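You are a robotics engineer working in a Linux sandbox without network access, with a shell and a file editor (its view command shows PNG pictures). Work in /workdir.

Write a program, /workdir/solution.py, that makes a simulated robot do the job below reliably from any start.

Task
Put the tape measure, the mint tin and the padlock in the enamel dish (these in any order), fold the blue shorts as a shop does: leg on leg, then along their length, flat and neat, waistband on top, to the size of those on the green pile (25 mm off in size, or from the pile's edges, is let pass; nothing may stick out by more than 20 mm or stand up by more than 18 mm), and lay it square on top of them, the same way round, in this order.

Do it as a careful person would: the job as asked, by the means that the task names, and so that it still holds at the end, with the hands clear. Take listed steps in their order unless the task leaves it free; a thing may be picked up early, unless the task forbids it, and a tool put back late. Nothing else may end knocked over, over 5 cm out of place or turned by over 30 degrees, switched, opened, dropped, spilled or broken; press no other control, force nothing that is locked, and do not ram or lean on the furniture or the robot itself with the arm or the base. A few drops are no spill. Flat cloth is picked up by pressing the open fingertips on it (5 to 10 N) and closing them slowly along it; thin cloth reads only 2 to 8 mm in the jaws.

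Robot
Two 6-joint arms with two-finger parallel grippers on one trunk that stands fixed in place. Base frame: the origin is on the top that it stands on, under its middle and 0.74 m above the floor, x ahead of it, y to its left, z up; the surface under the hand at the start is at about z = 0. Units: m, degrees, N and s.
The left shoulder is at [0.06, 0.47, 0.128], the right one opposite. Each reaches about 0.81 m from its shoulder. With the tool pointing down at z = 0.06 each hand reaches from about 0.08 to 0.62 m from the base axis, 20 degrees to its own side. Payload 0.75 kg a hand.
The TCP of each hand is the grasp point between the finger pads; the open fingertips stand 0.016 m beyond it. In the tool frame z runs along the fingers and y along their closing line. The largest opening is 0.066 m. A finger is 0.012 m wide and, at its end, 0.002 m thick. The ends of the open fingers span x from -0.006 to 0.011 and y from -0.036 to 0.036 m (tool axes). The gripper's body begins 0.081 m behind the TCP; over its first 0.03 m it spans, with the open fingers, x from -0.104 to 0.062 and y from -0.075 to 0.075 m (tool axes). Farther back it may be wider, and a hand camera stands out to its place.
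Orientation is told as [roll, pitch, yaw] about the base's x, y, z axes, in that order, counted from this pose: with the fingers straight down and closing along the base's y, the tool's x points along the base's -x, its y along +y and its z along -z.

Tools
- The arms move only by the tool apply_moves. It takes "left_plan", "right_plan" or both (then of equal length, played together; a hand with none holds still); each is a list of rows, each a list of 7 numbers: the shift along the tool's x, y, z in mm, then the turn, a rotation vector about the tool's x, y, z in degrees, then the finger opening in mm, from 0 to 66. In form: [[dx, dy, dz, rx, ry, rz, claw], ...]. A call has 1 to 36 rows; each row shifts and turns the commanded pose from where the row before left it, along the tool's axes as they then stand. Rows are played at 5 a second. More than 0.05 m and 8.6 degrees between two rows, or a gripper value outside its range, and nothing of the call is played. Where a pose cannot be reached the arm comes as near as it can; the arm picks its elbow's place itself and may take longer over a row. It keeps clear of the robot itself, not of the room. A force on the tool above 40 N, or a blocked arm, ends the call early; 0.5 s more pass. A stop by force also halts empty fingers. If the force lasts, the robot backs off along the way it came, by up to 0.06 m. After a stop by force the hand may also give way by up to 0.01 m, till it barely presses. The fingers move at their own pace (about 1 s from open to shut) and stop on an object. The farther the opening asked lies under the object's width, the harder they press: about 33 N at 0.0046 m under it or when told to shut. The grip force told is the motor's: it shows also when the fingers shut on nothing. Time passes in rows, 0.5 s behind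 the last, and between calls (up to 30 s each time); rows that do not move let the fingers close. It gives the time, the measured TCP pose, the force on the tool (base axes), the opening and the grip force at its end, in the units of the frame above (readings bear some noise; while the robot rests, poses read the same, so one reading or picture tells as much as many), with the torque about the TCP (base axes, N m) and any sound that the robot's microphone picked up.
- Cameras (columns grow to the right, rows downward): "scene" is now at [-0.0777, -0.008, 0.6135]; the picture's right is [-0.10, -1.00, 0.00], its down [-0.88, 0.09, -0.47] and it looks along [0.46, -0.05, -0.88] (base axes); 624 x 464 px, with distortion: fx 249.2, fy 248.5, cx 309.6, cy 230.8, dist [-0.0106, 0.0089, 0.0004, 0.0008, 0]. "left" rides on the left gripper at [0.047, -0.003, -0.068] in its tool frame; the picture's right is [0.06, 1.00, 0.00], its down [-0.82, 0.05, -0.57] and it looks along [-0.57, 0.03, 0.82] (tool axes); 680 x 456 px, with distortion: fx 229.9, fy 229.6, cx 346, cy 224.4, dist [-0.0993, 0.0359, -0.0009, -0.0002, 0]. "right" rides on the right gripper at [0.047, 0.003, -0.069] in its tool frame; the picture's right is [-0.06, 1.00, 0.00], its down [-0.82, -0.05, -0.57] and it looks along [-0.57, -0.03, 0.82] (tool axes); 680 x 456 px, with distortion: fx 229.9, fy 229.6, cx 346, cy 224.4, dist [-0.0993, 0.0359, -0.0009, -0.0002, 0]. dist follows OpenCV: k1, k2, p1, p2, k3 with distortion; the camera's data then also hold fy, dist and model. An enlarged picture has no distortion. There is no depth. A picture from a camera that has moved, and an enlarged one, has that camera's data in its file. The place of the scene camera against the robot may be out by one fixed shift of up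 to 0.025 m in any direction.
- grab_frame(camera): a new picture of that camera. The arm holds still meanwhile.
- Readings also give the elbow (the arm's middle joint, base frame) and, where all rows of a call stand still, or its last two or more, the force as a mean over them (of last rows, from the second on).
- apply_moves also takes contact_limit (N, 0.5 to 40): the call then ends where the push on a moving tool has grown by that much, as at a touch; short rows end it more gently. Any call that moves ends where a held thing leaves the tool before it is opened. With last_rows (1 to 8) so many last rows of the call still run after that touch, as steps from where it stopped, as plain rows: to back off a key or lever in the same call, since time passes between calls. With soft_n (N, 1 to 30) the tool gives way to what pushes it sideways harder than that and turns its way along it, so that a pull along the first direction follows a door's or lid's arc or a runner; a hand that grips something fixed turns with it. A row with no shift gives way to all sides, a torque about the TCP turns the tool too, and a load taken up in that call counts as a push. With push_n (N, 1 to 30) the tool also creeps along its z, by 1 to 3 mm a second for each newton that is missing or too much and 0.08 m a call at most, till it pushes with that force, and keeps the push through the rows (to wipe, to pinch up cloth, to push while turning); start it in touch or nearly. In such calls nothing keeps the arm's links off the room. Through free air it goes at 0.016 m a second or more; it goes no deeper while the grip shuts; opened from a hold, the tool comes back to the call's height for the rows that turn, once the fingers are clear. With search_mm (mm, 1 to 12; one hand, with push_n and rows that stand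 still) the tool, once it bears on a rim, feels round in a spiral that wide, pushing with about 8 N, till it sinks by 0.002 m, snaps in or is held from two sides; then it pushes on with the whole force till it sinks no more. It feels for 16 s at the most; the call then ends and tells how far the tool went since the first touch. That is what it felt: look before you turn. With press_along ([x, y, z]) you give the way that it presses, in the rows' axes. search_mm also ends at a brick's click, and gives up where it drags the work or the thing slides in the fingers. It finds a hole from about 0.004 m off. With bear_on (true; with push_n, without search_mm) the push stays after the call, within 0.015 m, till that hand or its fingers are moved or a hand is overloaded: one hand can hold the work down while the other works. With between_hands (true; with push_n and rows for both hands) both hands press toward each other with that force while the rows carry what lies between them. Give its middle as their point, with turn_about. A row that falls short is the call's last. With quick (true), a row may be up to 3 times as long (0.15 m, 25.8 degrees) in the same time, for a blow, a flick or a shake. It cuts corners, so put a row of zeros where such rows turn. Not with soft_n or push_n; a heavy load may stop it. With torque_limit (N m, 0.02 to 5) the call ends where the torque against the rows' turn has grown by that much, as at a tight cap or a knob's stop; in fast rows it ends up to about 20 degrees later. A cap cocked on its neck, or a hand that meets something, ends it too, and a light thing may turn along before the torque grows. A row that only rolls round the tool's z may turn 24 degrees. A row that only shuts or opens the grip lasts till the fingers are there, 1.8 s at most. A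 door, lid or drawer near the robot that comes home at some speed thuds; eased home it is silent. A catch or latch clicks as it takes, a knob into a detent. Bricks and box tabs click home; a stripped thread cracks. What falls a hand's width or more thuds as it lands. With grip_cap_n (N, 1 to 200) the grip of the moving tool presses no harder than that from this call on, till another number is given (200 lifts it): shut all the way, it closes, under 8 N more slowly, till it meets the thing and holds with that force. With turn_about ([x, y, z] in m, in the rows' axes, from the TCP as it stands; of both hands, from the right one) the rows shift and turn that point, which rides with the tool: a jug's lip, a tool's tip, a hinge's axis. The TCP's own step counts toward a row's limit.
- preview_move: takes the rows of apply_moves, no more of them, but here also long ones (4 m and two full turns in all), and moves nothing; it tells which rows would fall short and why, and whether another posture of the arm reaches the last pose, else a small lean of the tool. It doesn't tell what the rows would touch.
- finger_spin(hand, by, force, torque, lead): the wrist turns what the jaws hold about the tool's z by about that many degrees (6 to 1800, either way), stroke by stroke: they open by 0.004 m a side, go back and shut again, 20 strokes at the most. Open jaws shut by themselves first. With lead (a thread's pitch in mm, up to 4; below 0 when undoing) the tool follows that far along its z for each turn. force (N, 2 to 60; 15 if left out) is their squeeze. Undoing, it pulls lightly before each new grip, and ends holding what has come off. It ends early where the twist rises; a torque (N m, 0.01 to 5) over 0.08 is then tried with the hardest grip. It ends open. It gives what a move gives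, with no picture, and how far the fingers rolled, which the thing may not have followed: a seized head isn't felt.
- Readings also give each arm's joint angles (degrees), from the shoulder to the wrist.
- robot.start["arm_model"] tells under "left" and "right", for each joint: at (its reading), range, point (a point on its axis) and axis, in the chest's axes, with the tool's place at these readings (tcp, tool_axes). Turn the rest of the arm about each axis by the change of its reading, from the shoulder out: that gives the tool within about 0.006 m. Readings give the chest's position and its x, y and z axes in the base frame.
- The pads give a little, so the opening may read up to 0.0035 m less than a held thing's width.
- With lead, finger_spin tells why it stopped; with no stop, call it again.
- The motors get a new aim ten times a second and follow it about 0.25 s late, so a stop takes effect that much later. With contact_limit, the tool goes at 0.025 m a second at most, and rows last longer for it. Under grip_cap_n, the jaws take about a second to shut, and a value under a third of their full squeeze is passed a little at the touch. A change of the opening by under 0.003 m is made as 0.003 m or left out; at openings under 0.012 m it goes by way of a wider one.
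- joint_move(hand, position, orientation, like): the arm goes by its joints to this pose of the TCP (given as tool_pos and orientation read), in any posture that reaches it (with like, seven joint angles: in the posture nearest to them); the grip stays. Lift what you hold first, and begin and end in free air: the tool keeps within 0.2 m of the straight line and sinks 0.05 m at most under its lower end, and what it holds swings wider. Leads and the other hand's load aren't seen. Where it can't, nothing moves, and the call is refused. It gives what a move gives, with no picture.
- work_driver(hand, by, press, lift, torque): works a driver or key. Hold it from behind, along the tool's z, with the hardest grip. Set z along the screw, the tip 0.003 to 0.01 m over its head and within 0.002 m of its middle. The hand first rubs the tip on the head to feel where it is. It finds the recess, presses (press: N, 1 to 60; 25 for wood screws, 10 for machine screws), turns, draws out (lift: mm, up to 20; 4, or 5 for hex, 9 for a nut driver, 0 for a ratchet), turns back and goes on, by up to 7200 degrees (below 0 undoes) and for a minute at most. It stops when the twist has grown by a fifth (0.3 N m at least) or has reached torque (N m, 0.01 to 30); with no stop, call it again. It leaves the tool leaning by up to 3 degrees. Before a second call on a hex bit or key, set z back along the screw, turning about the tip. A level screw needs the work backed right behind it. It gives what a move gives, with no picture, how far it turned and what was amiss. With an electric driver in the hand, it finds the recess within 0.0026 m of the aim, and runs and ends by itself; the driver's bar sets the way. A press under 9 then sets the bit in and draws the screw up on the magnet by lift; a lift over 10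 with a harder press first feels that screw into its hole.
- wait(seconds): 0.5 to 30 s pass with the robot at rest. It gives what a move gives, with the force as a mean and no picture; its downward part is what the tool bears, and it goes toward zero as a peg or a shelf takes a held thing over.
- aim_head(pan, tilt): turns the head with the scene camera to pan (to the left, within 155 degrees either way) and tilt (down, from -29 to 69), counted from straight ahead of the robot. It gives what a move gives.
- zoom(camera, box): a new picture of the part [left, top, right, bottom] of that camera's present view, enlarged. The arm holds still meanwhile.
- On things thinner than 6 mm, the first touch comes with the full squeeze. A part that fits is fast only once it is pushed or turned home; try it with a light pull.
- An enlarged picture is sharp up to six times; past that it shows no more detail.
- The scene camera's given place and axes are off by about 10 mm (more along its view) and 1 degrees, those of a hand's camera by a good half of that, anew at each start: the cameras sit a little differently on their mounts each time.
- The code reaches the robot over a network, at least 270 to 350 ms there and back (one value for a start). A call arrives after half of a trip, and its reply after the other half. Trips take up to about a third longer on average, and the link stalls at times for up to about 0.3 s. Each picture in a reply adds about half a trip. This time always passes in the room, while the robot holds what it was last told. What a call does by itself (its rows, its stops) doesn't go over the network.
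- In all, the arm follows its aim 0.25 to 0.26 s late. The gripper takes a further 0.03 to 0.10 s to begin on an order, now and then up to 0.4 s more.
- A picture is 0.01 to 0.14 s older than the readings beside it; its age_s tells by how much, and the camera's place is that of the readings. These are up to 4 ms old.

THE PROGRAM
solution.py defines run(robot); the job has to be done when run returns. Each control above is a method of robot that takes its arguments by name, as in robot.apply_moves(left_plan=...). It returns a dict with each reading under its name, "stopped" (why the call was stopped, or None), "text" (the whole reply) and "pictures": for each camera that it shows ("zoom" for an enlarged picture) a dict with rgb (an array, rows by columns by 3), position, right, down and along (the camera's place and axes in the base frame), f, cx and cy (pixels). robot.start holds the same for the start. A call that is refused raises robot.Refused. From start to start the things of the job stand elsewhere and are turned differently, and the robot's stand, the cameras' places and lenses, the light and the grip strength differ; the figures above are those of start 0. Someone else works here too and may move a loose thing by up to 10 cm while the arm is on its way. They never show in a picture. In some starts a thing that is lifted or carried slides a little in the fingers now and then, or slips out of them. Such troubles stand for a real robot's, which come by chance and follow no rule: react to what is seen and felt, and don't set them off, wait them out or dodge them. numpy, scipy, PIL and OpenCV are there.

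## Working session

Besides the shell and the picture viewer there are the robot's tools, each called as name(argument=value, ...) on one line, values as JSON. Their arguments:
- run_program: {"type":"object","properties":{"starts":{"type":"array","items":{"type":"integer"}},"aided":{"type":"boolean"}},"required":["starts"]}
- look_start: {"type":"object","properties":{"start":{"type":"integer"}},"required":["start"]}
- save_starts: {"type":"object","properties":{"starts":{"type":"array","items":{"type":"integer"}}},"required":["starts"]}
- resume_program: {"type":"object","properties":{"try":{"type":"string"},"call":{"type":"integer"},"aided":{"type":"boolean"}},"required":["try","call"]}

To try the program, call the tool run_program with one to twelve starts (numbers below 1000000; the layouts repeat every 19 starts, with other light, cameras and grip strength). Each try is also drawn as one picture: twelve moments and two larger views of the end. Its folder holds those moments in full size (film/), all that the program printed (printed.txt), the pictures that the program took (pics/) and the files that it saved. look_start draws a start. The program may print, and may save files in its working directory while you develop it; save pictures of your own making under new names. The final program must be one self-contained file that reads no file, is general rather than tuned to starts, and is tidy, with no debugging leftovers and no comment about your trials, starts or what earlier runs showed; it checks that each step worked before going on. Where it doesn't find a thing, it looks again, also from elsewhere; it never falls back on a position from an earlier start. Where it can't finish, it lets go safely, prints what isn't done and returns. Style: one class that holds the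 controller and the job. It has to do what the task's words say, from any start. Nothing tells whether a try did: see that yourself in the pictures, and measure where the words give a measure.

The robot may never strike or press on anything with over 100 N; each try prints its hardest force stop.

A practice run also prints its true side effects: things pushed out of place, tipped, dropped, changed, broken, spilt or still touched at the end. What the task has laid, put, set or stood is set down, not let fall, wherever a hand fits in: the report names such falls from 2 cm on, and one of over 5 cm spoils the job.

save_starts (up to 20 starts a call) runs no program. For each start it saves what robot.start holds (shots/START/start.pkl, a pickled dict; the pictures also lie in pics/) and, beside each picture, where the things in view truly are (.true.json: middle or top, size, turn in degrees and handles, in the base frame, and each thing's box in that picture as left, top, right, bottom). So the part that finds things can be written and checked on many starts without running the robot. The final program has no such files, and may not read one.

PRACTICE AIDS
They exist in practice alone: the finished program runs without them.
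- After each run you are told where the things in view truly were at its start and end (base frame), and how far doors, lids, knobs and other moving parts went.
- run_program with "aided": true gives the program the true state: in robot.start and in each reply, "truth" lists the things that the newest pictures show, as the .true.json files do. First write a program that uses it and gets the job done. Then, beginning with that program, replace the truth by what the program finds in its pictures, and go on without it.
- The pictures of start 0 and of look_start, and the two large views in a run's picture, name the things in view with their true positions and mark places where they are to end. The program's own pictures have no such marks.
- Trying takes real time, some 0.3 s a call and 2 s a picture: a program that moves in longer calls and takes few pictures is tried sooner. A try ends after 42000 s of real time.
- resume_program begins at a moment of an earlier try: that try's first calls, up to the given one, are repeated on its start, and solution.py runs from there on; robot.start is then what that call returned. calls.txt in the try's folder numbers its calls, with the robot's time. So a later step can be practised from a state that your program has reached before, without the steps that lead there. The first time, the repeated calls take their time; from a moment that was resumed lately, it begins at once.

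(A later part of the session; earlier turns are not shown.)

```bash
cd /workdir && sed -n 1,430p src/40_cloth.py
```

```text
    # ---- Handling cloth ----

    def holds(self, hand, least=ONE_LAYER):
        return self.claw[hand] == 0 and self.width(hand) > least

    def tip(self, hand):
        point, axes = self.aim[hand]
        return point + TIP * axes[:, 2]

    def felt_tip(self, hand):
        point, axes = self.pose(hand)
        return point + TIP * axes[:, 2]

    def floor(self, point):
        """The height of what the cloth lies on at a point."""
        return PILE_TOP if depth_in(placed(FOLDED, self.pile), point) > -0.008 else 0.0

    def can_pinch(self, hand, point):
        """Whether a point is within reach, on the table and clear of the dish and the robot."""
        return (distance(point, SHOULDER[hand][:2]) < 0.74 and 0.05 < point[0] < self.far_edge - 0.02
                and min(distance(point, SHOULDER[h][:2]) for h in HANDS) > 0.15
                and distance(point, 0) > 0.11 and self.inset(point, self.dish) < -0.03)

    def bend(self, hand, point, axes):
        """How far the wrist is bent downward, in radians."""
        twist, bend = self.joints(hand, point, axes)[3:5]
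        return bend * np.cos(twist)

    def strain(self, hand, point, axes):
        """Zero if the arm reaches a pose with its wrist neither straight enough to flip nor at its stop."""
        swing, _, _, twist, bend, _ = self.joints(hand, point, axes)
        sidelong = abs(wrap(np.degrees(swing) - self.outward(hand, point))) / 60
        return max(0, 40 * (0.002 - self.slack(hand, point, axes)), 0.3 - bend * np.cos(twist), bend - 2.05, sidelong - 1)

    def reaching(self, hand, tip, axes, lean=0):
        """The pose with the fingertips at a point, leaned outward from these axes as nearly as wanted."""
        out = self.outward(hand, tip)
        tip = tip - max(distance(tip[:2], SHOULDER[hand][:2]) - FARTHEST, 0) * at(heading(out), 0)
        turns = [tool_axes(0, a, out) @ FINGERS_DOWN @ axes for a in sorted(range(0, 126, 3), key=lambda a: abs(a - lean))]
        poses = [(tip - TIP * turn[:, 2], turn) for turn in turns]
        return min(poses, key=lambda pose: (self.bend(hand, *pose) < 0.13, self.strain(hand, *pose)))

    def level_pinch(self, hand, tip, yaw, pitch=0, roll=0):
        """The pose nearest to this yaw and pitch that puts both fingertips down about a point."""
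        out = self.outward(hand, tip)
        for turn in out + np.linspace(1, 0, 16) * np.clip(wrap(yaw - out), -135, 135):
            for slant in sorted(range(0, 49, 3), key=lambda a: abs(a - pitch)):
                axes = self.pitched(turn, slant, roll * (1 - slant / 48))
                if not self.strain(hand, tip - TIP * axes[:, 2], axes):
                    return tip - TIP * axes[:, 2], axes
        return self.reaching(hand, tip, tool_axes(out), 48)

    def yaw(self, hand):
        """The turn of a hand about the vertical, apart from its lean."""
        quaternion = Rot.from_matrix(self.aim[hand][1] @ FINGERS_DOWN).as_quat()
        return wrap(2 * bearing(quaternion[[3, 2]]))

    @staticmethod
    def lean_apart(tips):
        """The lean that keeps the grippers' bodies clear of each other."""
        return min(220 * (0.32 - distance(*tips)), 39) if len(tips) == 2 else 0

    def holding_at(self, stop):
        """The leg that takes the hands to {hand: (fingertip point, yaw)}."""
        lean = self.lean_apart([tip for tip, _ in stop.values()])
        return {h: (*self.reaching(h, np.array(tip), tool_axes(yaw), lean), None) for h, (tip, yaw) in stop.items()}

    def carry(self, *legs, speed=0.22, **options):
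        """Move with the cloth in hand, and make sure that it still is."""
        arrived = self.move(*[leg | {"speed": speed} for leg in legs], **options)
        if not all(self.holds(h) for h in HANDS if h in legs[0]):
            raise Setback("the cloth slipped")
        if not arrived:
            raise Setback(self.reading["stopped"] or "an arm fell short")

    def follow_push(self, hand, way):
        """Bring the aim up to date after the hand has crept along a direction."""
        point = self.pose(hand)[0]
        lead = self.aim[hand][0] - point
        self.aim[hand] = (point + np.clip(lead + (0.004 - lead @ way) * way, -0.011, 0.011), self.aim[hand][1])

    def edge_grip(self, hand, point, deep, opening, yaw=None):
        """A grip with one finger on each side of an edge; deep is the bearing into the cloth."""
        near = self.outward(hand, point) if yaw is None else yaw
        yaw = near + wrap(deep + 90 - near, 180)
        return Grip(point + (opening / 2000 - 0.010) * heading(deep), yaw, opening, np.sign(wrap(deep - yaw)))

    def pinch(self, grips, thickness=0.004, pitch=0):
        """Press the open fingertips on the cloth at {hand: grip} and shut them."""
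        poses = {}
        for hand, (point, yaw, _, side, _) in grips.items():
            tip = at(point - 0.002 * heading(self.outward(hand, point)), self.floor(point) + thickness)
            poses[hand] = self.level_pinch(hand, tip, yaw, pitch, -7 * side)
        above = {h: (point + 0.05 * UP - 0.034 * axes[:, 2], axes, grips[h].opening) for h, (point, axes) in poses.items()}
        down = {h: (point, None, None) for h, (point, _) in poses.items()}
        if not self.move(*self.leaving(grips), above | {"speed": 0.24}, down | {"speed": 0.14}):
            raise Setback("the way to the cloth was blocked")
        press = unit(sum(-UP @ axes for _, axes in poses.values()))
        together = all(-UP @ axes @ press > 0.96 for _, axes in poses.values())
        for hands in [list(grips)] if together else [[h] for h in grips]:
            press = unit(sum(-UP @ poses[h][1] for h in hands))
            shut = {h: (poses[h][0] + CLOSING_SHIFT * grips[h].side * at(poses[h][1][:, 1], 0), None, 0) for h in hands}
            if self.move({h: (None, None, None) for h in hands} | {"rows": 2},
                         shut | {"rows": 3 if grips[hands[0]].side else 1}, push_n=7, press_along=press.tolist()):
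                for hand in hands:
                    self.follow_push(hand, poses[hand][1] @ press)
            else:
                self.move({h: (None, None, 0) for h in hands})

    def take(self, grips, edge, **how):
        """Pinch the cloth; a hand that comes up empty tries again, farther inside the outline."""
        steps = 0.008 * heading(np.arange(0, 360, 15)).T
        for _ in range(3):
            self.pinch(grips, **how)
            grips = {h: grip._replace(point=max(grip.point + steps, key=lambda p: depth_in(edge, p)),
                                      opening=min(grip.opening + 6, 66))
                     for h, grip in grips.items() if not self.holds(h, grip.least)}
            if not grips:
                return
        raise Setback("the fingers came up empty")

    def settle(self, tips, speed=0.08):
        """Take the fingertips to {hand: point}, aiming off by as much as they trail now."""
        goals = {h: tip + self.aim[h][0] - self.pose(h)[0] for h, tip in tips.items()}
        self.move({h: (*self.reaching(h, goal, self.aim[h][1]), None) for h, goal in goals.items()} | {"speed": speed})

    def release(self, tips, ways):
        """Set the cloth down at {hand: point} and stroke its edge out along {hand: bearing}."""
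        self.settle(tips)
        self.move({h: (None, None, 16) for h in tips})
        self.settle({h: tip + at(0.04 * heading(ways[h]), 0) for h, tip in tips.items()})
        self.park(*tips)

    def let_go(self):
        """Lay whatever cloth is still held up across the middle of the table and clear the hands away."""
        holding = [h for h in HANDS if self.holds(h) and self.tip(h)[2] > 0.15][:1]
        self.park(*[h for h in HANDS if h not in holding])
        for hand in holding:
            route = [(0.36, -0.06, 0.62), (0.35, 0.06, 0.34), (0.30, 0.17, 0.05)]
            self.move(*[self.holding_at({hand: ((x, SPREAD_LANE + y * SIDE[hand], z), -70 * SIDE[hand])})
                        for x, y, z in route])
            self.park(hand)

    # ---- Seeing cloth ----

    def edge_in(self, pic, whole=False):
        """The outline of the largest blue patch, or of all, taken to lie on the table and over the pile."""
        edges, pile = [], placed(FOLDED, self.pile)
        mask = cv2.fillPoly(colour_mask(pic["rgb"], "blue"), [np.int32(project(pic, POST))], 0)
        for shape in outlines(mask)[:3 if whole else 1]:
            points = on_plane(pic, shape, 0.005)
            for z in np.linspace(0, PILE_TOP, 7)[1:]:
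                raised = on_plane(pic, shape, z + 0.005)
                borne = np.array([depth_in(pile, p) > 1.3 * (z - PILE_TOP) - 0.015 for p in raised])
                points[borne] = raised[borne]
            if area(shape) > 400:
                edges.append(resampled(ndimage.gaussian_filter1d(points, 1.2, axis=0, mode="wrap")))
        return np.vstack(edges) if edges else None

    def survey(self, whole=False):
        """The outline of the blue shorts."""
        for _ in range(2):
            edge = self.edge_in(self.frame("scene"), whole)
            if edge is not None:
                low, high = edge.min(0) - 0.04, edge.max(0) + 0.04
                middle = (low + high) / 2
                edge = self.edge_in(self.look(at(middle, self.floor(middle)), *(high - low) / 2), whole)
            if edge is not None:
                return edge
            self.let_go()
        raise Unfinished("the blue shorts were not found")

    def find_pile(self, loaded=False):
        """Find the pile, bare or with the shorts on it; while they hide its shape, it keeps its last place."""
        for look in (lambda: self.look((0.37, 0.44, 0), 0.25, 0.39), lambda: self.frame("scene")):
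            pic = look()
            olive, blue = (colour_mask(pic["rgb"], colour) for colour in ("olive", "blue"))
            for mask, top in [(olive, PILE_TOP - 0.008)] + [(olive | blue, PILE_TOP + 0.016)] * loaded:
                shapes = outlines(cv2.morphologyEx(mask, cv2.MORPH_CLOSE, np.ones((7, 7))))
                if shapes and 0.8 < area(on_plane(pic, shapes[0], top)) / area(FOLDED) < 1.4:
                    self.pile = self.fit_pile(pic, shapes[0], top)
                    return
        if self.pile is None:
            raise Unfinished("the green pile was not found")

    @staticmethod
    def fit_pile(pic, shape, top):
        """The place of the pile, from the far and near rims of its silhouette."""
        ways = heading(np.arange(0, 360, 10))
        reach = np.minimum(*[(on_plane(pic, shape, z) @ ways).max(0) for z in (0, top)])
        (origin, yaw), _ = fit_shape(resampled(on_plane(pic, shape, top / 2)), FOLDED)
        fit = least_squares(lambda p: (placed(FOLDED, (p[:2], p[2])) @ ways).max(0) - reach, [*origin, yaw],
                            loss="soft_l1", f_scale=0.003, x_scale=[0.01, 0.01, 3])
        return fit.x[:2], fit.x[2]

    @staticmethod
    def stitching(pic, edge, deep):
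        """How clearly the waistband's two rows of stitches run beside each point of an edge."""
        shade = np.log(cv2.GaussianBlur(pic["raw"]["rgb"].astype(np.float32).mean(2), (0, 0), 0.9) + 5)
        strip = np.array([[(a, b) for b in np.arange(-0.021, 0.022, 0.0015)] for a in np.arange(0, 0.070, 0.001)])
        best = np.zeros(len(edge))
        for turn in (-14, -7, 0, 7, 14):
            across = turned(deep, turn)
            grid = edge[:, None, None] + np.einsum("abk,nkj->nabj", strip, np.stack([across, turned(across, 90)], 1))
            pixels = project(pic, np.insert(grid, 2, 0.005, axis=3))
            tone = ndimage.map_coordinates(shade, pixels.T[::-1], order=1, mode="nearest").reshape(grid.shape[:3])
            tone = ndimage.uniform_filter1d(tone, 5, axis=2)
            before, after = np.roll(tone, 3, 1), np.roll(tone, -3, 1)
            groove = np.clip(np.minimum(before, after) - tone, -0.01, 0.04)
            groove[ndimage.maximum_filter1d(abs(before - after), 7, axis=1) > 0.22] = -0.01
            line = ndimage.maximum_filter1d(groove, 3, axis=1).mean(2)
            line -= np.maximum(np.median(line[:, 8:64], axis=1), 0)[:, None]
            second = ndimage.maximum_filter1d(line, 13, axis=1)
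            best = np.maximum(best, np.minimum(line[:, 9:26], second[:, 39:56]).max(1))
        return best

    def stitching_along(self, edge):
        """Look closely for stitches along all of an edge."""
        score, deep, unseen = np.zeros(len(edge)), inward(edge, 5), np.ones(len(edge), bool)
        while unseen.sum() > 12:
            rest = edge[unseen]
            first = rest[np.argmax(rest[:, 1])]
            part = unseen & (abs(edge - first) < (0.26, 0.26)).all(1)
            covered = np.vstack([edge[part], edge[part] + 0.06 * deep[part]])
            low, high = covered.min(0) - 0.02, covered.max(0) + 0.02
            score[part] = self.stitching(self.look(at((low + high) / 2, 0), *(high - low) / 2), edge[part], deep[part])
            unseen &= ~part
        return score

    def find_waistband(self, edge):
        """The two ends of the straight stretch of the outline along which the waistband runs."""
        size = len(edge)
        total = np.cumsum(np.tile(np.minimum(self.stitching_along(edge), 0.016) - 0.007, 2))
        merit, first, count = max((total[i + n] - total[i], i, n) for i in range(size) for n in range(10, 100))
        if merit < 0.15:
            return None
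        edge = np.roll(edge, size // 2 - first - count // 2, 0)
        seed = edge[size // 2 - count // 2:][:count]
        own = within(edge, (seed.mean(0), bearing(seed[count // 2:].mean(0) - seed[:count // 2].mean(0))))
        stretches = ndimage.label(abs(own[:, 1]) < 0.04)[0]
        straight = stretches == stretches[size // 2]
        return [edge[straight][np.argmax(own[straight] @ (end, -1))] for end in (-1, 1)]

    # ---- Spreading ----

    def abreast(self, x, z, span, lane=SPREAD_LANE):
        return self.holding_at({h: ((x, lane + SIDE[h] * span / 2, z), -90 * SIDE[h]) for h in HANDS})

    def span(self):
        return distance(*map(self.tip, HANDS))

    def stretch(self, *legs):
        """Carry the cloth while the hands creep apart until it is taut."""
        turns = [(h, leg[h][1]) for leg in legs for h in HANDS]
        apart = unit(sum(SIDE[h] * axes[1] for h, axes in turns))
        self.carry(*legs, push_n=TENSION, press_along=apart.tolist())
        for hand in HANDS:
            self.follow_push(hand, self.aim[hand][1] @ apart)

    def hang(self):
        """Raise both hands and part them until the cloth is taut; gives how far it hangs down."""
        x, z = 0.40, 0.52
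        rise = {h: (at(self.tip(h), 0.14), self.yaw(h)) for h in HANDS}
        self.carry(self.holding_at(rise), self.abreast(x, z, self.span()))
        for gain in (0.055, 0.10, 0.14, 0.14):
            before = self.span()
            gain = min(gain, WIDEST - before)
            if gain > 0.03:
                self.stretch(self.abreast(x, z, before) | {"rows": gain / (CREEP * TENSION * ROW_S)})
            if self.span() < before + 0.75 * gain:
                break
        pic, drops = self.frame("scene"), np.arange(0, LENGTH - 0.012, 0.005)
        across = SPREAD_LANE + np.linspace(-0.4, 0.4, 21) * self.span()
        pixels = project(pic, [(x, y, z - drop) for y in across for drop in drops])
        blue = ndimage.map_coordinates(colour_mask(pic["rgb"], "blue"), pixels.T[::-1], order=0)
        return drops[blue.reshape(len(across), -1).any(0)].max(initial=0.2)

    def lay_out(self, drop):
        """Sweep the hanging cloth onto the table, drawing it toward the robot."""
        span, near = self.span(), np.clip(0.54 - drop, NEAR, 0.18)
        far = min(0.61, near + drop + 0.16)
        route = [(far, drop + 0.03), (far - 0.05, drop - 0.01), (far - 0.13, drop - 0.04), (near + 0.09, 0.10)]
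        self.carry(*[self.abreast(x, z, span) for x, z in route], self.abreast(near, 0.015, min(span, 0.52)))
        self.park(*HANDS)

    def lay_flat(self):
        """Lower the shorts by the waist behind the table and draw them over its edge, which opens the legs."""
        span, lane, edge = self.span(), FOLDING_LANE, self.far_edge
        self.carry(self.abreast(0.68, 0.50, span - 0.02, 0), self.abreast(edge + 0.10, 0.30, span - 0.02, 0),
                   self.abreast(edge + 0.06, 0.07, span - 0.01, lane))
        route = [(edge - 0.05, 0.04), (edge - 0.16, 0.10), (0.32, 0.18)]
        self.stretch(*[self.abreast(x, z, span, lane) for x, z in route])
        span, near = self.span(), WAIST_AT + 0.03
        self.carry(self.abreast(near + 0.08, 0.11, span, lane), self.abreast(near, 0.025, span - 0.012, lane))
        self.release({h: at(self.tip(h), 0.008) for h in HANDS}, {h: 165 * SIDE[h] for h in HANDS})

    def share_out(self, points):
        """Two points as a grip for each hand, facing each other; None if the hands cannot take them."""
        for left, right in sorted([points, points[::-1]], key=lambda pair: pair[1][1]):
            if self.can_pinch("left", left) and self.can_pinch("right", right) and unit(left - right)[1] > -0.3:
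                return {"left": Grip(left, bearing(right - left)), "right": Grip(right, bearing(left - right))}
        return None

    def end_grips(self, ends):
        """Grips across both ends of a run of the outline, or as near to them as the hands reach."""
        along, length = bearing(ends[1] - ends[0]), distance(*ends)
        for first, last in sorted(product(np.arange(0.02, 0.2, 0.03), repeat=2), key=sum):
            grips = self.share_out(placed([(first, 0), (length - last, 0)], (ends[0], along)))
            if grips and length - first - last > 0.11:
                return {h: self.edge_grip(h, grip.point, along + 90, 46, grip.yaw) for h, grip in grips.items()}
        return None

    def wide_grips(self, edge, band):
        """Grips far apart: on the legs if the waistband shows, else across the table or aslant."""
        deep = inward(edge, 8)[::3]
        spots = edge[::3]
        inside = spots + deep * (0.03 + 0.016 * np.maximum(-deep[:, :1], 0))
        apart = distance(spots[:, None], spots)
        if band:
            bonus = distance(spots[:, None], np.linspace(*band)).min(1)
            merit = apart + 1.2 * (bonus[:, None] + bonus)
        elif self.last_hold:
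            merit = apart + 4 * spots[:, :1]
        else:
            merit = (spots @ heading(75))[:, None] + spots @ heading(-75)
        reached = np.array([any(self.can_pinch(h, p) for h in HANDS) and depth_in(edge, p) > 0.018 for p in inside])
        pairs = np.argwhere(reached[:, None] & reached & (apart > 0.17))
        return next(filter(None, (self.share_out(inside[pair]) for pair in sorted(pairs, key=lambda p: -merit[p[0], p[1]]))), None)

    def fetch(self, edge):
        """Bring cloth that only one hand reaches back to the middle of the table."""
        spots = [(h, p) for h in HANDS for p in edge + 0.04 * inward(edge, 8) if self.can_pinch(h, p)]
        if not spots:
            raise Unfinished("the blue shorts are out of reach")
        hand, point = min(spots, key=lambda spot: distance(spot[1], (0.33, 0.1 * SIDE[spot[0]])))
        self.take({hand: Grip(point, self.outward(hand, point))}, edge, thickness=0.012)
        self.carry(self.holding_at({hand: (at(point, 0.3), self.yaw(hand))}))
        self.let_go()

    def spread(self, edge):
        """One round of taking a better hold, letting the shorts hang out and laying them down.

        A hold by both legs leaves the waistband flat at the far side, and a hold by its ends lays all flat.
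        """
        nearly_flat = area(edge) > 0.78 * area(FLAT) and fit_shape(edge, FLAT)[1] < 0.11
        if nearly_flat or self.last_hold == "waist":
            band = [edge[np.argmax(edge @ (-1, 0.6 * side))] for side in (1, -1)]
        else:
            band = area(edge) > 0.27 * area(FLAT) and self.find_waistband(edge)
        enough = 0.17 if self.last_hold == "legs" else 0.27
        grips = (nearly_flat or band and (band[1] - band[0])[1] > enough) and self.end_grips(band)
        hold = "waist" if grips else "legs" if band else "any"
        grips, self.last_hold = grips or self.wide_grips(edge, band), None
        if not grips:
            return self.fetch(edge)
        self.take(grips, edge, pitch=self.lean_apart([grip.point for grip in grips.values()]),
                  thickness=0.004 if hold == "waist" else 0.010)
        drop = self.hang()
        if hold == "waist" and 0.27 < self.span() < 0.41 and drop > 0.42:
            self.lay_flat()
        else:
            self.lay_out(drop)
        self.last_hold = hold

    # ---- Folding and stacking ----

    @staticmethod
    def sides_at(edge, place, along):
        """How far to the right and to the left the cloth reaches, this far from the waist."""
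        own = within(edge, place)
        across = own[abs(own[:, 0] - along) < 0.008, 1]
        if not len(across):
            raise Setback("the shorts do not lie as expected")
        return across.min(), across.max()

    def side_points(self, edge, place, along):
        """The points of the right and the left edge, this far from the waist."""
        return placed([(along, across) for across in self.sides_at(edge, place, along)], place)

    def seam_ends(self, edge, yaw, side):
        """Where the hands take one side of the shorts: at the waistband, and a little above the hem."""
        waist, hem = (edge[np.argmax(edge @ heading(yaw + side * way))] for way in (150, 50))
        own = within(edge, (hem, yaw))
        above = abs(own[:, 0] + ABOVE_HEM) < 0.008
        if not above.any():
            raise Setback("the shorts do not lie as expected")
        return {"left": waist + 0.014 * heading(yaw), "right": edge[above][np.argmax(side * own[above, 1])]}

    def fold_legs(self, edge, place):
        """Lift the right half, draw the shorts to the right by it, and lay it over onto the left half."""
        ends = self.seam_ends(edge, place[1], -1)
        self.take({h: self.edge_grip(h, ends[h], place[1] + 90, 36, 0) for h in HANDS}, edge)
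        held = {h: within(self.felt_tip(h)[:2], place) for h in HANDS}
        aside = np.array([WAIST_AT, self.side_lane()]), -12

        def leg(tips, lean=0):
            return {h: (*self.reaching(h, tips[h], tool_axes(0), lean * (h == "left")), None) for h in HANDS}

        def raised(spot, out, up):
            return leg({h: at(placed((along, 0), spot) + (0, out * across), -up * across)
                        for h, (along, across) in held.items()})

        def short_of(back, up):
            return leg({h: goals[h] + held[h][1] * np.array([0, back, -up]) for h in HANDS}, 40)

        self.carry(raised(place, 0.9, 0.4), raised(place, 0.6, 0.95), raised(aside, 0.38, 1.0), speed=0.16)
        edge = self.survey(whole=True)
        goals = self.seam_ends(edge[edge[:, 0] < self.far_edge + 0.04], 0, 1)
        if any(distance(goals[h], placed(held[h] * (1, -1), aside)) > 0.12 for h in HANDS):
            raise Setback("the left half does not lie as expected")
        goals = {h: at(goals[h] - (0, 0.008), 0.014) for h in HANDS}
        self.carry(short_of(0.9, 0.7), short_of(0.3, 0.25), short_of(0.04, 0.08), speed=0.16)
        self.release(goals, {"left": 95, "right": 85})

    def push_pile(self, goal):
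        """Slide the pile toward a place, with both fingertips against the side of its lowest pair."""
        side = PILE_RIGHT if within(placed(PILE_MIDDLE, goal), self.pile)[1] > PILE_MIDDLE[1] else PILE_LEFT
        spot = min(np.linspace(*side), key=lambda p: abs(pushed(self.pile, p, placed(p, goal)) - goal[1]))
        start, end = placed(spot, self.pile), placed(spot, goal)

        def behind(point, gap, z):
            way = pushed(self.pile, spot, point) + bearing(side[1] - side[0]) + 90
            axes = self.pitched(way + 180, -22)
            return {"left": (at(point - gap * heading(way), z) - TIP * axes[:, 2], axes, 66), "speed": 0.1}

        if self.move(behind(start, 0.035, 0.12) | {"speed": 0.24}, behind(start, 0.025, 0.008)):
            self.move(*[behind(point, 0, 0.012) for point in np.linspace(start, end, 4)], behind(end, 0.035, 0.03))
            self.pile = goal
        self.park("left")
```

```bash
cd /workdir && sed -n 430,540p src/40_cloth.py; cat src/90_run.py; cat src/20_ctrl.py
```

```text
    def slide_pile(self, goal, loaded=False):
        """Push the pile while that brings it nearer to a place; gives how far off it is left."""
        before = np.inf
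        for pushes in range(5):
            self.find_pile(loaded)
            shift = distance(placed(PILE_MIDDLE, self.pile), placed(PILE_MIDDLE, goal))
            miss = np.hypot(shift, 0.002 * (self.pile[1] - goal[1]))
            if miss < 0.02 + 0.005 * pushes or miss > before + 0.005 or pushes == 4:
                return miss
            before = miss
            self.push_pile(goal)

    def side_lane(self):
        """How far to the right the shorts can lie beside the dish."""
        ys = np.arange(-0.19, 0, 0.005)
        return next(y for y in ys if max(self.inset((x, y), self.dish) for x in np.arange(0.1, 0.6, 0.01)) < -0.05)

    def fold_across(self, edge, place):
        """Lift the shorts by the line of the second fold, so that they hang doubled, and lay them on the pile."""
        waist, hip = (self.side_points(edge, place, along)[0] for along in (0.04, 0.23))
        place = waist, bearing(hip - waist)
        own = within(edge, place)
        place = placed((np.median(own[(own[:, 0] < 0.03) & (abs(own[:, 1] - 0.09) < 0.06), 0]), 0), place), place[1]
        right, left = self.side_points(edge, place, FOLD_AT)
        opening = np.clip(50 + 1000 * (distance(left, right) - 0.278), 50, 66)
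        self.take({"left": self.edge_grip("left", left, place[1] - 90, opening, 0)._replace(least=BOTH_LEGS),
                   "right": self.edge_grip("right", right, place[1] + 90, 40, 0)}, edge, thickness=0.005)
        grips = {h: within(self.felt_tip(h)[:2], place) for h in HANDS}

        def over(spot, along, z):
            sag = {h: max(self.aim[h][0][2] - self.pose(h)[0][2] - 0.004, 0) for h in HANDS}
            return {h: (*self.reaching(h, at(placed((along, grips[h][1]), spot), z + sag[h]),
                                       tool_axes(spot[1], 20, spot[1] - 90 * SIDE[h])), None) for h in HANDS}

        self.carry(over(place, FOLD_AT - 0.01, 0.15), over(place, FOLD_AT - 0.08, 0.33), speed=0.18)
        for route in LANDING:
            self.carry(*[over(self.pile, along, PILE_TOP + z) for along, z in route], speed=0.15)
        self.release({h: at(placed((FOLD_AT + 0.005, grips[h][1]), self.pile), PILE_TOP + 0.018) for h in HANDS},
                     {h: self.pile[1] + 90 * SIDE[h] for h in HANDS})

    def overhang(self):
        """How far the shorts reach beyond the pile's near, right, far and left edge."""
        pic = self.look(at(placed(PILE_MIDDLE, self.pile), PILE_TOP), 0.23, 0.25)
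        shapes = outlines(colour_mask(pic["rgb"], "blue"))
        if not shapes:
            raise Setback("the shorts are not on the pile")
        low, high = (within(on_plane(pic, shapes[0], PILE_TOP + z), self.pile) for z in (0.006, 0.016))
        return np.r_[-low.min(0), high.max(0) - FOLDED.max(0)]

    def advance(self):
        """Look at the shorts and do the next thing that they need; True once they lie neatly on the pile."""
        if self.last_hold == "side":
            self.last_hold = None
            if fit_shape(self.survey(), LEG_ON_LEG)[1] > 0.045:
                raise Setback("the legs do not lie on each other")
            if self.slide_pile(PILE_AT_HAND) > 0.06:
                raise Unfinished("the pile could not be slid within reach")
            edge = self.survey()
            self.fold_across(edge, fit_shape(edge, LEG_ON_LEG)[0])
            return abs(self.overhang()).max() < 0.022
        self.find_pile()
        if placed(PILE_RIGHT, self.pile)[:, 1].min() < PILE_ASIDE[0][1] - 0.035:
            self.push_pile(PILE_ASIDE)
        edge = self.survey()
        place, misfit = fit_shape(edge, FLAT)
        if misfit < 0.035:
            self.last_hold = None
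            self.fold_legs(edge, place)
            self.last_hold = "side"
        else:
            self.spread(edge)
        return False

    def stack_shorts(self):
        self.find_pile()
        home = self.pile
        try:
            for _ in range(36):
                try:
                    if self.advance():
                        return
                except Setback as setback:
                    print(f"Looking at the shorts again: {setback}.")
                    self.let_go()
            raise Unfinished("the shorts did not come out neat")
        finally:
            self.let_go()
            if self.slide_pile(home, loaded=True) > 0.045:
                raise Unfinished("the pile is not back in its place")

    def run(self):
        steps = {"the things into the dish": self.fill_dish, "the shorts folded and on the pile": self.stack_shorts}
        try:
            self.calibrate()
            for name, step in list(steps.items()):
                step()
                del steps[name]
        except (Unfinished, self.robot.Refused) as problem:
            self.let_go()
            print(f"Not done: {', '.join(steps)} ({problem}).")


def run(robot):
    Job(robot).run()

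class Job:
    """The controller of both arms and the job that it does."""

    def __init__(self, robot):
        self.robot = robot
        self.reading = robot.start
        self.aim = {h: self.pose(h) for h in HANDS}
        self.claw = {h: 1000 * self.width(h) for h in HANDS}
        self.camera_error = np.zeros(6)
        self.overview = None
        self.far_edge = None
        self.dish = None
        self.pile = None
        self.last_hold = None

    # ---- Arms ----

    def pose(self, hand):
        turn = Rot.from_euler("xyz", self.reading[hand + "_orientation"], degrees=True)
        return np.array(self.reading[hand + "_tool_pos"]), turn.as_matrix() @ FINGERS_DOWN

    def width(self, hand):
        return self.reading[hand + "_grip_width"]

    @staticmethod
    def outward(hand, point):
        return bearing(np.asarray(point)[:2] - SHOULDER[hand][:2])

    def natural(self, hand, point, lean=0.0):
        out = self.outward(hand, point)
        return tool_axes(out, lean, out)

    @staticmethod
    def joints(hand, point, axes):
        """Joint angles in radians, counted from the arm stretched straight up."""
        wrist = point - WRIST * axes[:, 2] - SHOULDER[hand]
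        span = np.clip(np.linalg.norm(wrist), 0.05, UPPER_ARM + FOREARM - 1e-6)
        elbow = np.pi - np.arccos((UPPER_ARM ** 2 + FOREARM ** 2 - span ** 2) / (2 * UPPER_ARM * FOREARM))
        lift = np.arctan2(np.hypot(*wrist[:2]), wrist[2]) - np.arcsin(FOREARM * np.sin(elbow) / span)
        swing = np.arctan2(wrist[1], wrist[0])
        m = Rot.from_euler("ZY", [swing, lift + elbow]).as_matrix().T @ axes
        return np.array([swing, lift, elbow, np.arctan2(m[1, 2], m[0, 2]),
                         np.arccos(np.clip(m[2, 2], -1, 1)), np.arctan2(m[2, 1], -m[2, 0])])

    @staticmethod
    def slack(hand, point, axes):
        """How much farther the arm could stretch in this pose."""
        return UPPER_ARM + FOREARM - 0.010 - np.linalg.norm(point - WRIST * axes[:, 2] - SHOULDER[hand])

    @staticmethod
    def pitched(yaw, pitch, roll=0.0):
        return tool_axes(yaw, pitch, yaw) @ Rot.from_euler("x", roll, degrees=True).as_matrix()

    def lean_to_reach(self, hand, point, yaw, most_pitch):
        """The least pitch about the closing line, and roll across it, that reach a point."""
        leans = sorted(((pitch, roll) for pitch in range(-most_pitch, most_pitch + 1, 4) for roll in range(-20, 21, 2)),
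                       key=lambda lean: abs(lean[0]) + 6 * abs(lean[1]))
        return next((lean for lean in leans if self.slack(hand, point, self.pitched(yaw, *lean)) > 0), None)

    def play(self, paths, **options):
        """Send paths of (point, axes, claw) as rows; False if the robot stopped them."""
        for first in range(0, len(next(iter(paths.values()))), 36):
            plans = {}
            for hand, path in paths.items():
                plans[hand + "_plan"] = rows = []
                for point, axes, claw in path[first:first + 36]:
                    last, last_axes = self.aim[hand]
                    turn = Rot.from_matrix(last_axes.T @ axes).as_rotvec(degrees=True)
                    row = [*(1000 * (point - last) @ last_axes), *turn, np.clip(claw, 0, 66)]
                    rows.append([float(v) for v in row])
                    self.aim[hand], self.claw[hand] = (point, axes), claw
            self.reading = self.robot.apply_moves(**plans, **options)
            if self.reading["stopped"] or "out of reach" in self.reading["text"]:
                for hand in paths:
                    self.aim[hand] = self.pose(hand)
                return False
        return True

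    def move(self, *legs, **options):
        """Go through legs of {hand: (point, axes, claw)}, where None keeps a value.

        A leg may also give its "speed" and its least number of "rows".
        """
        hands = [h for h in HANDS if any(h in leg for leg in legs)]
        state = {h: (*self.aim[h], self.claw[h]) for h in hands}
        paths = {h: [] for h in hands}
        for leg in legs:
            goal = {h: [old if new is None else np.asarray(new, float)
                        for old, new in zip(state[h], leg.get(h, [None] * 3))] for h in hands}
            turn = {h: Rot.from_matrix(goal[h][1] @ state[h][1].T).as_rotvec() for h in hands}
            rows = leg.get("rows", 1)
            for h in hands:
                rows = max(rows, np.linalg.norm(goal[h][0] - state[h][0]) / (leg.get("speed", 0.2) * ROW_S),
                           np.degrees(np.linalg.norm(turn[h])) / 7)
            for t in np.linspace(0, 1, int(np.ceil(rows)) + 1)[1:]:
                for h in hands:
                    point, axes, claw = state[h]
                    point, axes = point + t * (goal[h][0] - point), Rot.from_rotvec(t * turn[h]).as_matrix() @ axes
                    point = point + min(self.slack(h, point, axes), 0) * unit(point - WRIST * axes[:, 2] - SHOULDER[h])
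                    paths[h].append((point, axes, claw + t * (goal[h][2] - claw)))
            state = goal
        return self.play(paths, **options)

    def step(self, hand, point=None, axes=None, claw=None, **leg):
        return self.move({hand: (point, axes, claw), **leg})

    def rest_pose(self, hand):
        point = np.array([0.22, 0.66, 0.24] if hand == "left" else [0.30, -0.52, 0.30])
        return point, tool_axes(-30 * SIDE[hand])

    def leaving(self, hands):
        """The legs in which the hands let go of any cloth and rise."""
        loosen = {h: (None, None, 36) for h in hands if self.claw[h] == 0}
        rise = {h: (at(self.aim[h][0], max(self.aim[h][0][2], 0.13)), None, None) for h in hands}
        return [loosen, rise] if loosen else [rise]

    def park(self, *hands):
        """Raise the hands and take them out of the scene camera's view of the table."""
        self.move(*self.leaving(hands))
        for hand in hands:
            point, axes = self.rest_pose(hand)
            turn = Rot.from_matrix(axes @ FINGERS_DOWN).as_euler("xyz", degrees=True)
            try:
                self.reading = self.robot.joint_move(hand=hand, position=point.tolist(), orientation=turn.tolist(),
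                                                     like=REST_POSTURE[hand])
                self.aim[hand] = self.pose(hand) if self.reading["stopped"] else (point, axes)
            except self.robot.Refused:
                self.step(hand, point, axes)

    # ---- Cameras ----

    def picture(self, raw, scene=True):
        """A picture with its camera model, corrected by the calibration."""
        error = self.camera_error if scene else np.zeros(6)
        axes = np.array([raw["right"], raw["down"], raw["along"]], float)
        return {"raw": raw, "position": raw["position"] + error[:3],
                "axes": Rot.from_rotvec(error[3:]).apply(axes),
                "focal": np.array([raw["f"], raw.get("fy", raw["f"])]),
                "centre": np.array([raw["cx"], raw["cy"]]), "dist": raw.get("dist", np.zeros(5))}

    def balanced(self, pic):
        """Add the picture's colours, scaled so that the table in it is white."""
        rgb = cv2.GaussianBlur(pic["raw"]["rgb"].astype(np.float32), (0, 0), 0.8)
        sample = rgb[::3, ::3].reshape(-1, 3)
        least = sample.min(1)
        pale = (least > 0.7 * np.percentile(least, 97)) & (sample.max(1) < 250)
        pic["rgb"] = rgb / np.maximum(np.median(sample[pale] if pale.any() else sample, axis=0), 1)
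        return pic

    def frame(self, camera):
        raw = self.robot.grab_frame(camera=camera)["pictures"][camera]
        return self.balanced(self.picture(raw, camera == "scene"))

    def look(self, centre, half_x, half_y):
        """An enlarged scene picture of the level rectangle around a point."""
        corners = [np.add(centre, (a * half_x, b * half_y, 0)) for a in (-1, 1) for b in (-1, 1)]
        pixels = project(self.overview, corners)
        size = np.array(self.overview["raw"]["rgb"].shape[1::-1])
        low = np.clip(pixels.min(0), 0, size - 40)
        high = np.clip(pixels.max(0), low + 40, size)
        reply = self.robot.zoom(camera="scene", box=[int(v) for v in (*low, *high)])
        return self.balanced(self.picture(reply["pictures"]["zoom"]))

    def sight_fingertip(self, hand):
        """The picture, place and pixel of the shut fingers' outermost corner, if it shows clearly."""
        point, axes = self.pose(hand)
        pic = self.look(point, 0.10, 0.11)
        bright = pic["rgb"].max(2)
        dark = (bright < 1.5 * np.percentile(bright, 12)).astype(np.uint8)
        shapes = outlines(cv2.morphologyEx(dark, cv2.MORPH_OPEN, np.ones((3, 3))))
        if not shapes:
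            return None
        corners = np.array([point + axes @ (x, y, TIP) for x in (-0.006, 0.006) for y in (-0.002, 0.002)])
        pixels = project(pic, corners)
        along = unit(pixels.mean(0) - project(pic, point)[0])
        scale = pic["focal"][0] / np.linalg.norm(point - pic["position"])
        edge = shapes[0][np.linalg.norm(shapes[0] - pixels.mean(0), axis=1) < 0.06 * scale]
        if not len(edge):
            return None
        reach = edge @ along
        pixel = edge[reach > reach.max() - 0.0007 * scale].mean(0)
        ring = pixel + 0.010 * scale * np.array([heading(a) for a in range(0, 360, 6)])
        around = ndimage.map_coordinates(bright, ring.T[::-1], order=1, mode="nearest")
        if not 0.08 < np.mean(around < 1.8 * np.percentile(bright, 12)) < 0.36:
            return None
        return pic["raw"], corners[np.argmax(pixels @ along)], pixel

    def calibrate(self):
        """Find where the scene camera truly is, from the fingertips at known places."""
        self.reading = self.robot.aim_head(pan=5, tilt=52)
        self.overview = self.frame("scene")
        spots = [(0.45, 0.16, 0.125, 0), (0.50, 0.42, 0.09, 0), (0.33, 0.36, 0.11, 0), (0.12, 0.17, 0.125, 38),
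                 (0.40, 0.25, 0.15, 0), (0.42, 0.48, 0.12, 0), (0.14, 0.24, 0.14, 30)]
        sightings = []

        def misses(error):
            self.camera_error = error
            seen = [on_plane(self.picture(raw), pixel, p[2])[0] - p[:2] for raw, p, pixel in sightings]
            return np.r_[np.ravel(seen) / 0.003, error / 0.015]

        for count, (x, y, z, lean) in enumerate(spots, 1):
            places = {h: np.array([x, y * SIDE[h], z]) for h in HANDS}
            self.move({h: (p, self.natural(h, p, lean), 0) for h, p in places.items()})
            sightings += filter(None, [self.sight_fingertip(h) for h in HANDS])
            if count >= 4:
                fit = least_squares(misses, np.zeros(6), loss="soft_l1")
                agreeing = np.sum(np.linalg.norm(misses(fit.x)[:-6].reshape(-1, 2), axis=1) < 2.5)
                if agreeing >= 7:
                    break
        if agreeing < 4:
            raise Unfinished("the scene camera could not be calibrated")
        self.park(*HANDS)
        self.overview = self.frame("scene")
        self.far_edge = self.find_far_edge()

    def find_far_edge(self):
        xs, ys = np.arange(0.45, 0.85, 0.002), np.arange(-0.45, 0.6, 0.02)
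        pixels = project(self.overview, [(x, y, 0) for x in xs for y in ys])
        pale = ndimage.map_coordinates(self.overview["rgb"].min(2), pixels.T[::-1], order=1, mode="nearest")
        profile = np.percentile(pale.reshape(len(xs), -1), 70, axis=1)
        return xs[np.argmin(np.gradient(ndimage.gaussian_filter1d(profile, 2)))]
```

```bash
cd /workdir && cat src/30_things.py; cat sol033.py; cat dev.py; cat ed.py
```

```text
    # ---- The small things ----

    @staticmethod
    def fit_box(pic, outline, size, radius, floor=0.0):
        """Middle, turn and misfit of the lying rounded box whose silhouette has this outline."""
        angles = np.arange(0, 360, 7.5)
        ways = heading(angles).T
        reach = np.minimum(*[(on_plane(pic, outline, floor + z) @ ways.T).max(0)
                             for z in (0.002, size[2] - 0.001)])
        fits = []
        for yaw in range(0, 180, 2):
            model = np.abs(heading(angles - yaw)).T @ (np.array(size[:2]) / 2 - radius) + radius
            middle = 2 * (reach - model) @ ways / len(ways)
            rest = reach - model - ways @ middle
            fits.append((np.hypot(rest.std(), 0.5 * rest.mean()), yaw, middle))
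        misfit, yaw, middle = min(fits, key=lambda fit: fit[0])
        return middle, yaw, misfit

    @staticmethod
    def shackle_turn(pic, middle, yaw):
        """The padlock's turn, such that its shackle points a quarter turn further on."""
        patch = [(a, b) for a in np.linspace(-0.012, 0.012, 13) for b in np.linspace(0.026, 0.042, 9)]
        colour = pic["rgb"].max(2) - pic["rgb"].min(2)
        detail = ndimage.gaussian_gradient_magnitude(pic["rgb"][..., 1], 1.0)
        detail[ndimage.maximum_filter(colour, 7) > 0.25] = 0

        def steel(turn):
            pixels = project(pic, [at(p, 0.008) for p in middle + turned(patch, turn)])
            return np.median(ndimage.map_coordinates(detail, pixels.T[::-1], order=1))

        return max((yaw + quarter for quarter in range(0, 360, 90)), key=steel)

    @staticmethod
    def inset(points, dish):
        """How far inside the dish's rim these points lie."""
        return (np.array(DISH_SIZE[:2]) / 2 - np.abs(turned(points - dish[0], -dish[1]))).min(-1)

    def boxes(self, pic, name, dish):
        """Matches for a thing outside the dish, the best first."""
        colour, size, radius = LOOKS[name]
        mask = colour_mask(pic["rgb"], colour)
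        fits = []
        for outline in outlines(mask)[:30]:
            middle, yaw, misfit = self.fit_box(pic, outline, size, radius)
            inside = cv2.fillPoly(np.zeros_like(mask), [cv2.convexHull(outline)], 1) > 0
            labelled = mask[inside].mean() < 0.84
            if (0 < middle[0] < self.far_edge and abs(middle[1]) < 0.6 and misfit < 0.2 * size[0]
                    and (colour != "yellow" or labelled == (name == "tape measure"))
                    and (dish is None or self.inset(middle, dish) < 0.014)):
                fits.append((middle, yaw, misfit / size[0]))
        return sorted(fits, key=lambda fit: fit[2])

    def locate(self, name, dish=None):
        """Search the table for a thing and measure its middle and turn in a close picture."""
        for attempt, (side, tolerance) in enumerate([(-0.28, 0.06), (-0.28, 0.2), (0.2, 0.2)]):
            if attempt == 1:
                self.step("right", (0.20, -0.58, 0.36))
            for rough, _, _ in self.boxes(self.look((0.38, side, 0), 0.30, 0.32), name, dish)[:2]:
                pic = self.look(at(rough, 0), 0.12, 0.12)
                for middle, yaw, misfit in self.boxes(pic, name, dish)[:1]:
                    if misfit < tolerance:
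                        return middle, self.shackle_turn(pic, middle, yaw) if name == "padlock" else yaw
        for point in [(0.50, -0.35, 0.18), (0.50, -0.15, 0.18), (0.32, -0.18, 0.18), (0.34, -0.47, 0.18)]:
            self.step("right", point, self.natural("right", point, 5))
            pic = self.frame("right")
            for middle, yaw, _ in self.boxes(pic, name, dish)[:1]:
                return middle, self.shackle_turn(pic, middle, yaw) if name == "padlock" else yaw
        raise Unfinished(f"the {name} was not found")

    def inspect_dish(self, last_yaw):
        """The dish's middle and turn, and the area that each colour covers in it."""
        middle, yaw = self.locate("dish")
        dish = middle, last_yaw + wrap(yaw - last_yaw, 180)
        pic = self.look(at(middle, 0), 0.12, 0.12)
        covered = {}
        for colour in ("yellow", "mint"):
            shapes = [on_plane(pic, outline, 0.015) for outline in outlines(colour_mask(pic["rgb"], colour))]
            covered[colour] = sum(area(s) for s in shapes if self.inset(s.mean(0), dish) > 0.014)
        return dish, covered

    def still_below(self, name, middle):
        """Whether the right hand's camera sees the thing where it was measured."""
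        pic = self.frame("right")
        colour, size, radius = LOOKS[name]
        places = [self.fit_box(pic, outline, size, radius)[0]
                  for outline in outlines(colour_mask(pic["rgb"], colour))[:3]]
        return any(np.linalg.norm(place - middle) < 0.025 for place in places)

    def centre_over(self, hand, point):
        """Take out the sideways error that the joints' friction leaves; gives the shift."""
        shift = at(point - self.pose(hand)[0], 0)
        self.step(hand, self.aim[hand][0] + shift)
        return at(self.aim[hand][0] - point, 0)

    def plan_grip(self, name, middle, yaw, dish, slot, slot_yaw):
        """The tool's axes for taking a thing and for setting it down."""
        out, slot_out = self.outward("right", middle), self.outward("right", slot)
        choices = []
        for extra in range(0, 360, 90 if name == "tape measure" else 180):
            take = out + wrap(yaw + 90 + extra - out)
            lean = self.lean_to_reach("right", at(middle, 0.055), take, 20)
            if lean is None:
                continue
            fingers = middle + np.outer([-0.036, 0.036], heading(take + 90))
            cost = 1e4 * max(0, 0.012 + self.inset(fingers, dish).max()) + 10 * abs(lean[1])
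            for flip in [extra] if name == "padlock" else [0, 180]:
                put = slot_out + wrap(slot_yaw + 90 + flip - slot_out)
                choices.append((cost + max(abs(take - out), abs(put - slot_out)), take, put, *lean))
        if not choices:
            raise Unfinished(f"the {name} is out of reach")
        return min(choices)[1:]

    def carry_to_dish(self, name, middle, yaw, dish):
        """One try at moving a thing to its place in the dish."""
        hand = "right"
        along, across, slot_yaw = SLOTS[name]
        slot = dish[0] + turned((along, across), dish[1])
        take, put, pitch, roll = self.plan_grip(name, middle, yaw, dish, slot, dish[1] + slot_yaw)
        opening = min(66, 1000 * LOOKS[name][1][0] + 22)
        grip = TIP + 0.003 + opening / 2000 * abs(np.sin(np.radians(roll)))
        high = grip + 0.040
        out = self.outward(hand, middle)
        nearer = -heading(out) * np.clip(0.05 - self.slack(hand, at(middle, 0.055), self.pitched(take, pitch, roll)), 0, 1)
        self.move({hand: (at(middle + 1.5 * nearer, 0.14), self.pitched((out + take) / 2, 0), opening)},
                  {hand: (at(middle + 0.5 * nearer, 0.10), self.pitched(take, pitch, roll), None)},
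                  {hand: (at(middle, 0.055), None, None)})
        shift = self.centre_over(hand, at(middle, 0))
        if not self.still_below(name, middle):
            return
        if not self.step(hand, at(middle, grip) + shift, speed=0.06) or self.pose(hand)[0][2] > grip + 0.011:
            return
        self.step(hand, claw=0, rows=4)
        if self.width(hand) < 0.012:
            self.step(hand, claw=opening)
            return
        carried = self.move({hand: (at(middle + 0.1 * nearer, high + 0.012), None, None), "speed": 0.1},
                            {hand: (at((middle + slot) / 2, high + 0.004), self.pitched((take + put) / 2, pitch), None)},
                            {hand: (at(slot, high), self.pitched(put, pitch), None), "speed": 0.12})
        if carried:
            shift = self.centre_over(hand, at(slot, 0))
            if self.width(hand) > 0.012:
                self.step(hand, at(slot, grip + DISH_FLOOR - 0.001) + shift, speed=0.06)
        self.step(hand, claw=1000 * self.width(hand) + 8, rows=2)

    def fill_dish(self):
        """Move each thing, again if need be, until it shows in the dish."""
        dish, covered = self.inspect_dish(0)
        for name in SLOTS:
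            colour, size, _ = LOOKS[name]
            enough = covered[colour] + 0.6 * size[0] * size[1]
            for _ in range(6):
                self.carry_to_dish(name, *self.locate(name, dish), dish)
                self.park("right")
                dish, covered = self.inspect_dish(dish[1])
                if covered[colour] > enough:
                    break
            else:
                raise Unfinished(f"the {name} could not be put in the dish")
        self.dish = dish

import sys; sys.path.insert(0,'/workdir')
from dev import *
import job
STARTS=[76,77,78,79,80,82,83,84,86,88,90,91]
class Stop(Exception): pass
class Dev(Job):
    film=False
    def snap(s,hs=HANDS):
        m=np.mean([s.tip(h) for h in hs],0); s.look(m-(0,0,m[2]/2),.27,.28)
    def carry(s,*a,**k):
        try: super().carry(*a,**k)
        finally:
            if s.film: s.snap()
    def profile(s):
        P={'left':at(placed((.17,.46),s.pile),.05),'right':at(placed((.16,-.17),s.pile),.055)}
        for h in HANDS:
            s.move({h:(P[h]+.1*UP,s.pitched(s.pile[1]-90*SIDE[h],40),66)},{h:(P[h],None,None)})
            s.robot.zoom(camera=h,box=[216,190,476,364]); s.park(h)
    def pat(s):
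        for spot in ((.245,.045),(.245,.215),(.17,.045)):
            p=at(placed(spot,s.pile),PILE_TOP+.012+TIP); R=tool_axes(s.pile[1])
            s.move({'left':(p+.06*UP,R,66)},{'left':(p,None,None),'speed':.1})
            s.move({'left':(None,None,None),'rows':4},push_n=10); s.follow_push('left',-UP)
            s.step('left',p+.06*UP)
        s.park('left')
    def fold_across(s,e,p):
        log('== strip',p,round(fit_shape(e,LEG_ON_LEG)[1],3),'pile',s.pile); s.film=True
        try: super().fold_across(e,p)
        finally: s.film=False
        log('== overhang',s.overhang()); s.profile()
        if s.k%2: s.pat(); log('== patted',s.overhang())
        raise Stop('landed')
    def survey(s,whole=False):
        e=super().survey(whole)
        if not whole: log('  area %.2f flat %.3f strip %.3f'%(area(e)/area(FLAT),fit_shape(e,FLAT)[1],fit_shape(e,LEG_ON_LEG)[1]))
        return e
    def spread(s,e):
        s.rounds+=1
        if time.time()-s.robot.t0>6000 or s.rounds>9: raise Stop('time')
        super().spread(e); log('  hold',s.last_hold)
    def hang(s):
        d=super().hang(); log('  span %.3f drop %.2f'%(s.span(),d)); return d
    def let_go(s):
        log('  setback',sys.exc_info()[1]); super().let_go()
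trace(Dev,'find_waistband','wide_grips','end_grips','seam_ends','slide_pile','side_lane')
def run(robot):
    j=make(Dev,robot); k=j.k=STARTS.index(j.start_no); j.rounds=0
    a=(0.,-.025,.02)[k%3]; job.LANDING=[[(a,.29)],[(a,.22),(.07+a,.15)],[(.18,.09),(.245,.045)]]; log('variant',a,k%2)
    try: j.run()
    except Stop as e: log('STOP',e); print('STOP',e)
    except Exception: log(traceback.format_exc()); print(traceback.format_exc()[-300:])
"""dev wrapper: logs calls, truth and method results"""
import sys, time, pickle, numpy as np, functools, traceback, os
np.set_printoptions(precision=4,suppress=True,linewidth=220,legacy='1.25')
from job import *
class Spy:
    def __init__(s,robot):
        s._r=robot; s.Refused=robot.Refused; s.start=robot.start; s.t0=time.time(); s.n=0; s.truth={}; s.f=open('calls.pkl','wb'); s.job=None; s.t=0
        s._truth(s.start)
    def _truth(s,r):
        for t in r.get('truth',[]):
            if t['name']!='folded green shorts' or t['centre'][2]>.016: s.truth[t['name']]=t
    def __getattr__(s,name):
        def call(**kw):
            r=getattr(s._r,name)(**kw); s.n+=1; s._truth(r); s.t=r.get('time',s.t)
            pics=sorted(p for p in os.listdir('pics') if p.endswith('png')) if r['pictures'] else []
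            pickle.dump(dict(n=s.n,name=name,kw=kw,reply={k:v for k,v in r.items() if k!='pictures'},aim=dict(s.job.aim),state={k:v for k,v in vars(s.job).items() if k not in("robot","reading","overview")},pic=pics[-1] if pics else None,cam=s.job.camera_error),s.f); s.f.flush()
            who=[f.name for f in traceback.extract_stack() if f.filename.endswith(('job.py','solution.py')) and f.name not in('move','play','step','look','frame')][-1]
            if name=='apply_moves':
                for h in HANDS:
                    if h+'_plan' in kw:
                        p=np.array(r[h+'_tool_pos'])
                        log(f"#{s.n} {r['time']:.1f}|{time.time()-s.t0:.0f} {who} {h[0]} p={np.round(p,3)} e={np.round((p-s.job.aim[h][0])*1000)} F={r[h+'_contact_force']} w={r[h+'_grip_width']*1000:.1f}",r['stopped'] or '')
            elif pics:
                t=s.truth.get('blue shorts'); s.pic=pics[-1]
                log(f"#{s.n} {who} {pics[-1]}",(t['own_corners'],t['neck'],t['lies_open'],t['top_z']) if t and t['top_z']!=.089 else '')
            return r
        return call
LOG=None
def log(*a):
    global LOG
    LOG=LOG or open('log.txt','w'); print(*a,file=LOG,flush=True)
def trace(cls,*names):
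    for n in names:
        def w(f,n=n):
            @functools.wraps(f)
            def g(self,*a,**k):
                r=f(self,*a,**k); log('  >',n,[x for x in a if isinstance(x,str)],str(r)[:300].replace('\n',' ')); return r
            return g
        setattr(cls,n,w(getattr(cls,n)))
def make(cls,robot):
    spy=Spy(robot); j=cls(spy); spy.job=j; j.start_no=int(os.getcwd().split('start')[-1].split('_')[0]); return j
def calls(d):
    out=[]
    with open(d+'/calls.pkl','rb') as f:
        while True:
            try: out.append(pickle.load(f))
            except EOFError: return out
def resume(cls,robot,d,n):
    j=make(cls,robot); j.robot.n=n; c=[c for c in calls('/workdir/runs/'+d) if c['n']==n][0]
    vars(j).update(c['state'])
    if c['name']=='joint_move': h=c['kw']['hand']; j.aim[h]=j.rest_pose(h)
    j.overview=j.frame('scene'); return j
def sub(f,*pairs):
    s=open(f).read()
    for a,b in zip(pairs[::2],pairs[1::2]):
        assert s.count(a)==1,(s.count(a),a)
        s=s.replace(a,b)
    open(f,'w').write(s)
def between(f,a,b,new):
    s=open(f).read(); i=s.index(a); k=s.index(b,i+1) if b else len(s)
    open(f,'w').write(s[:i]+new+s[k:])
```

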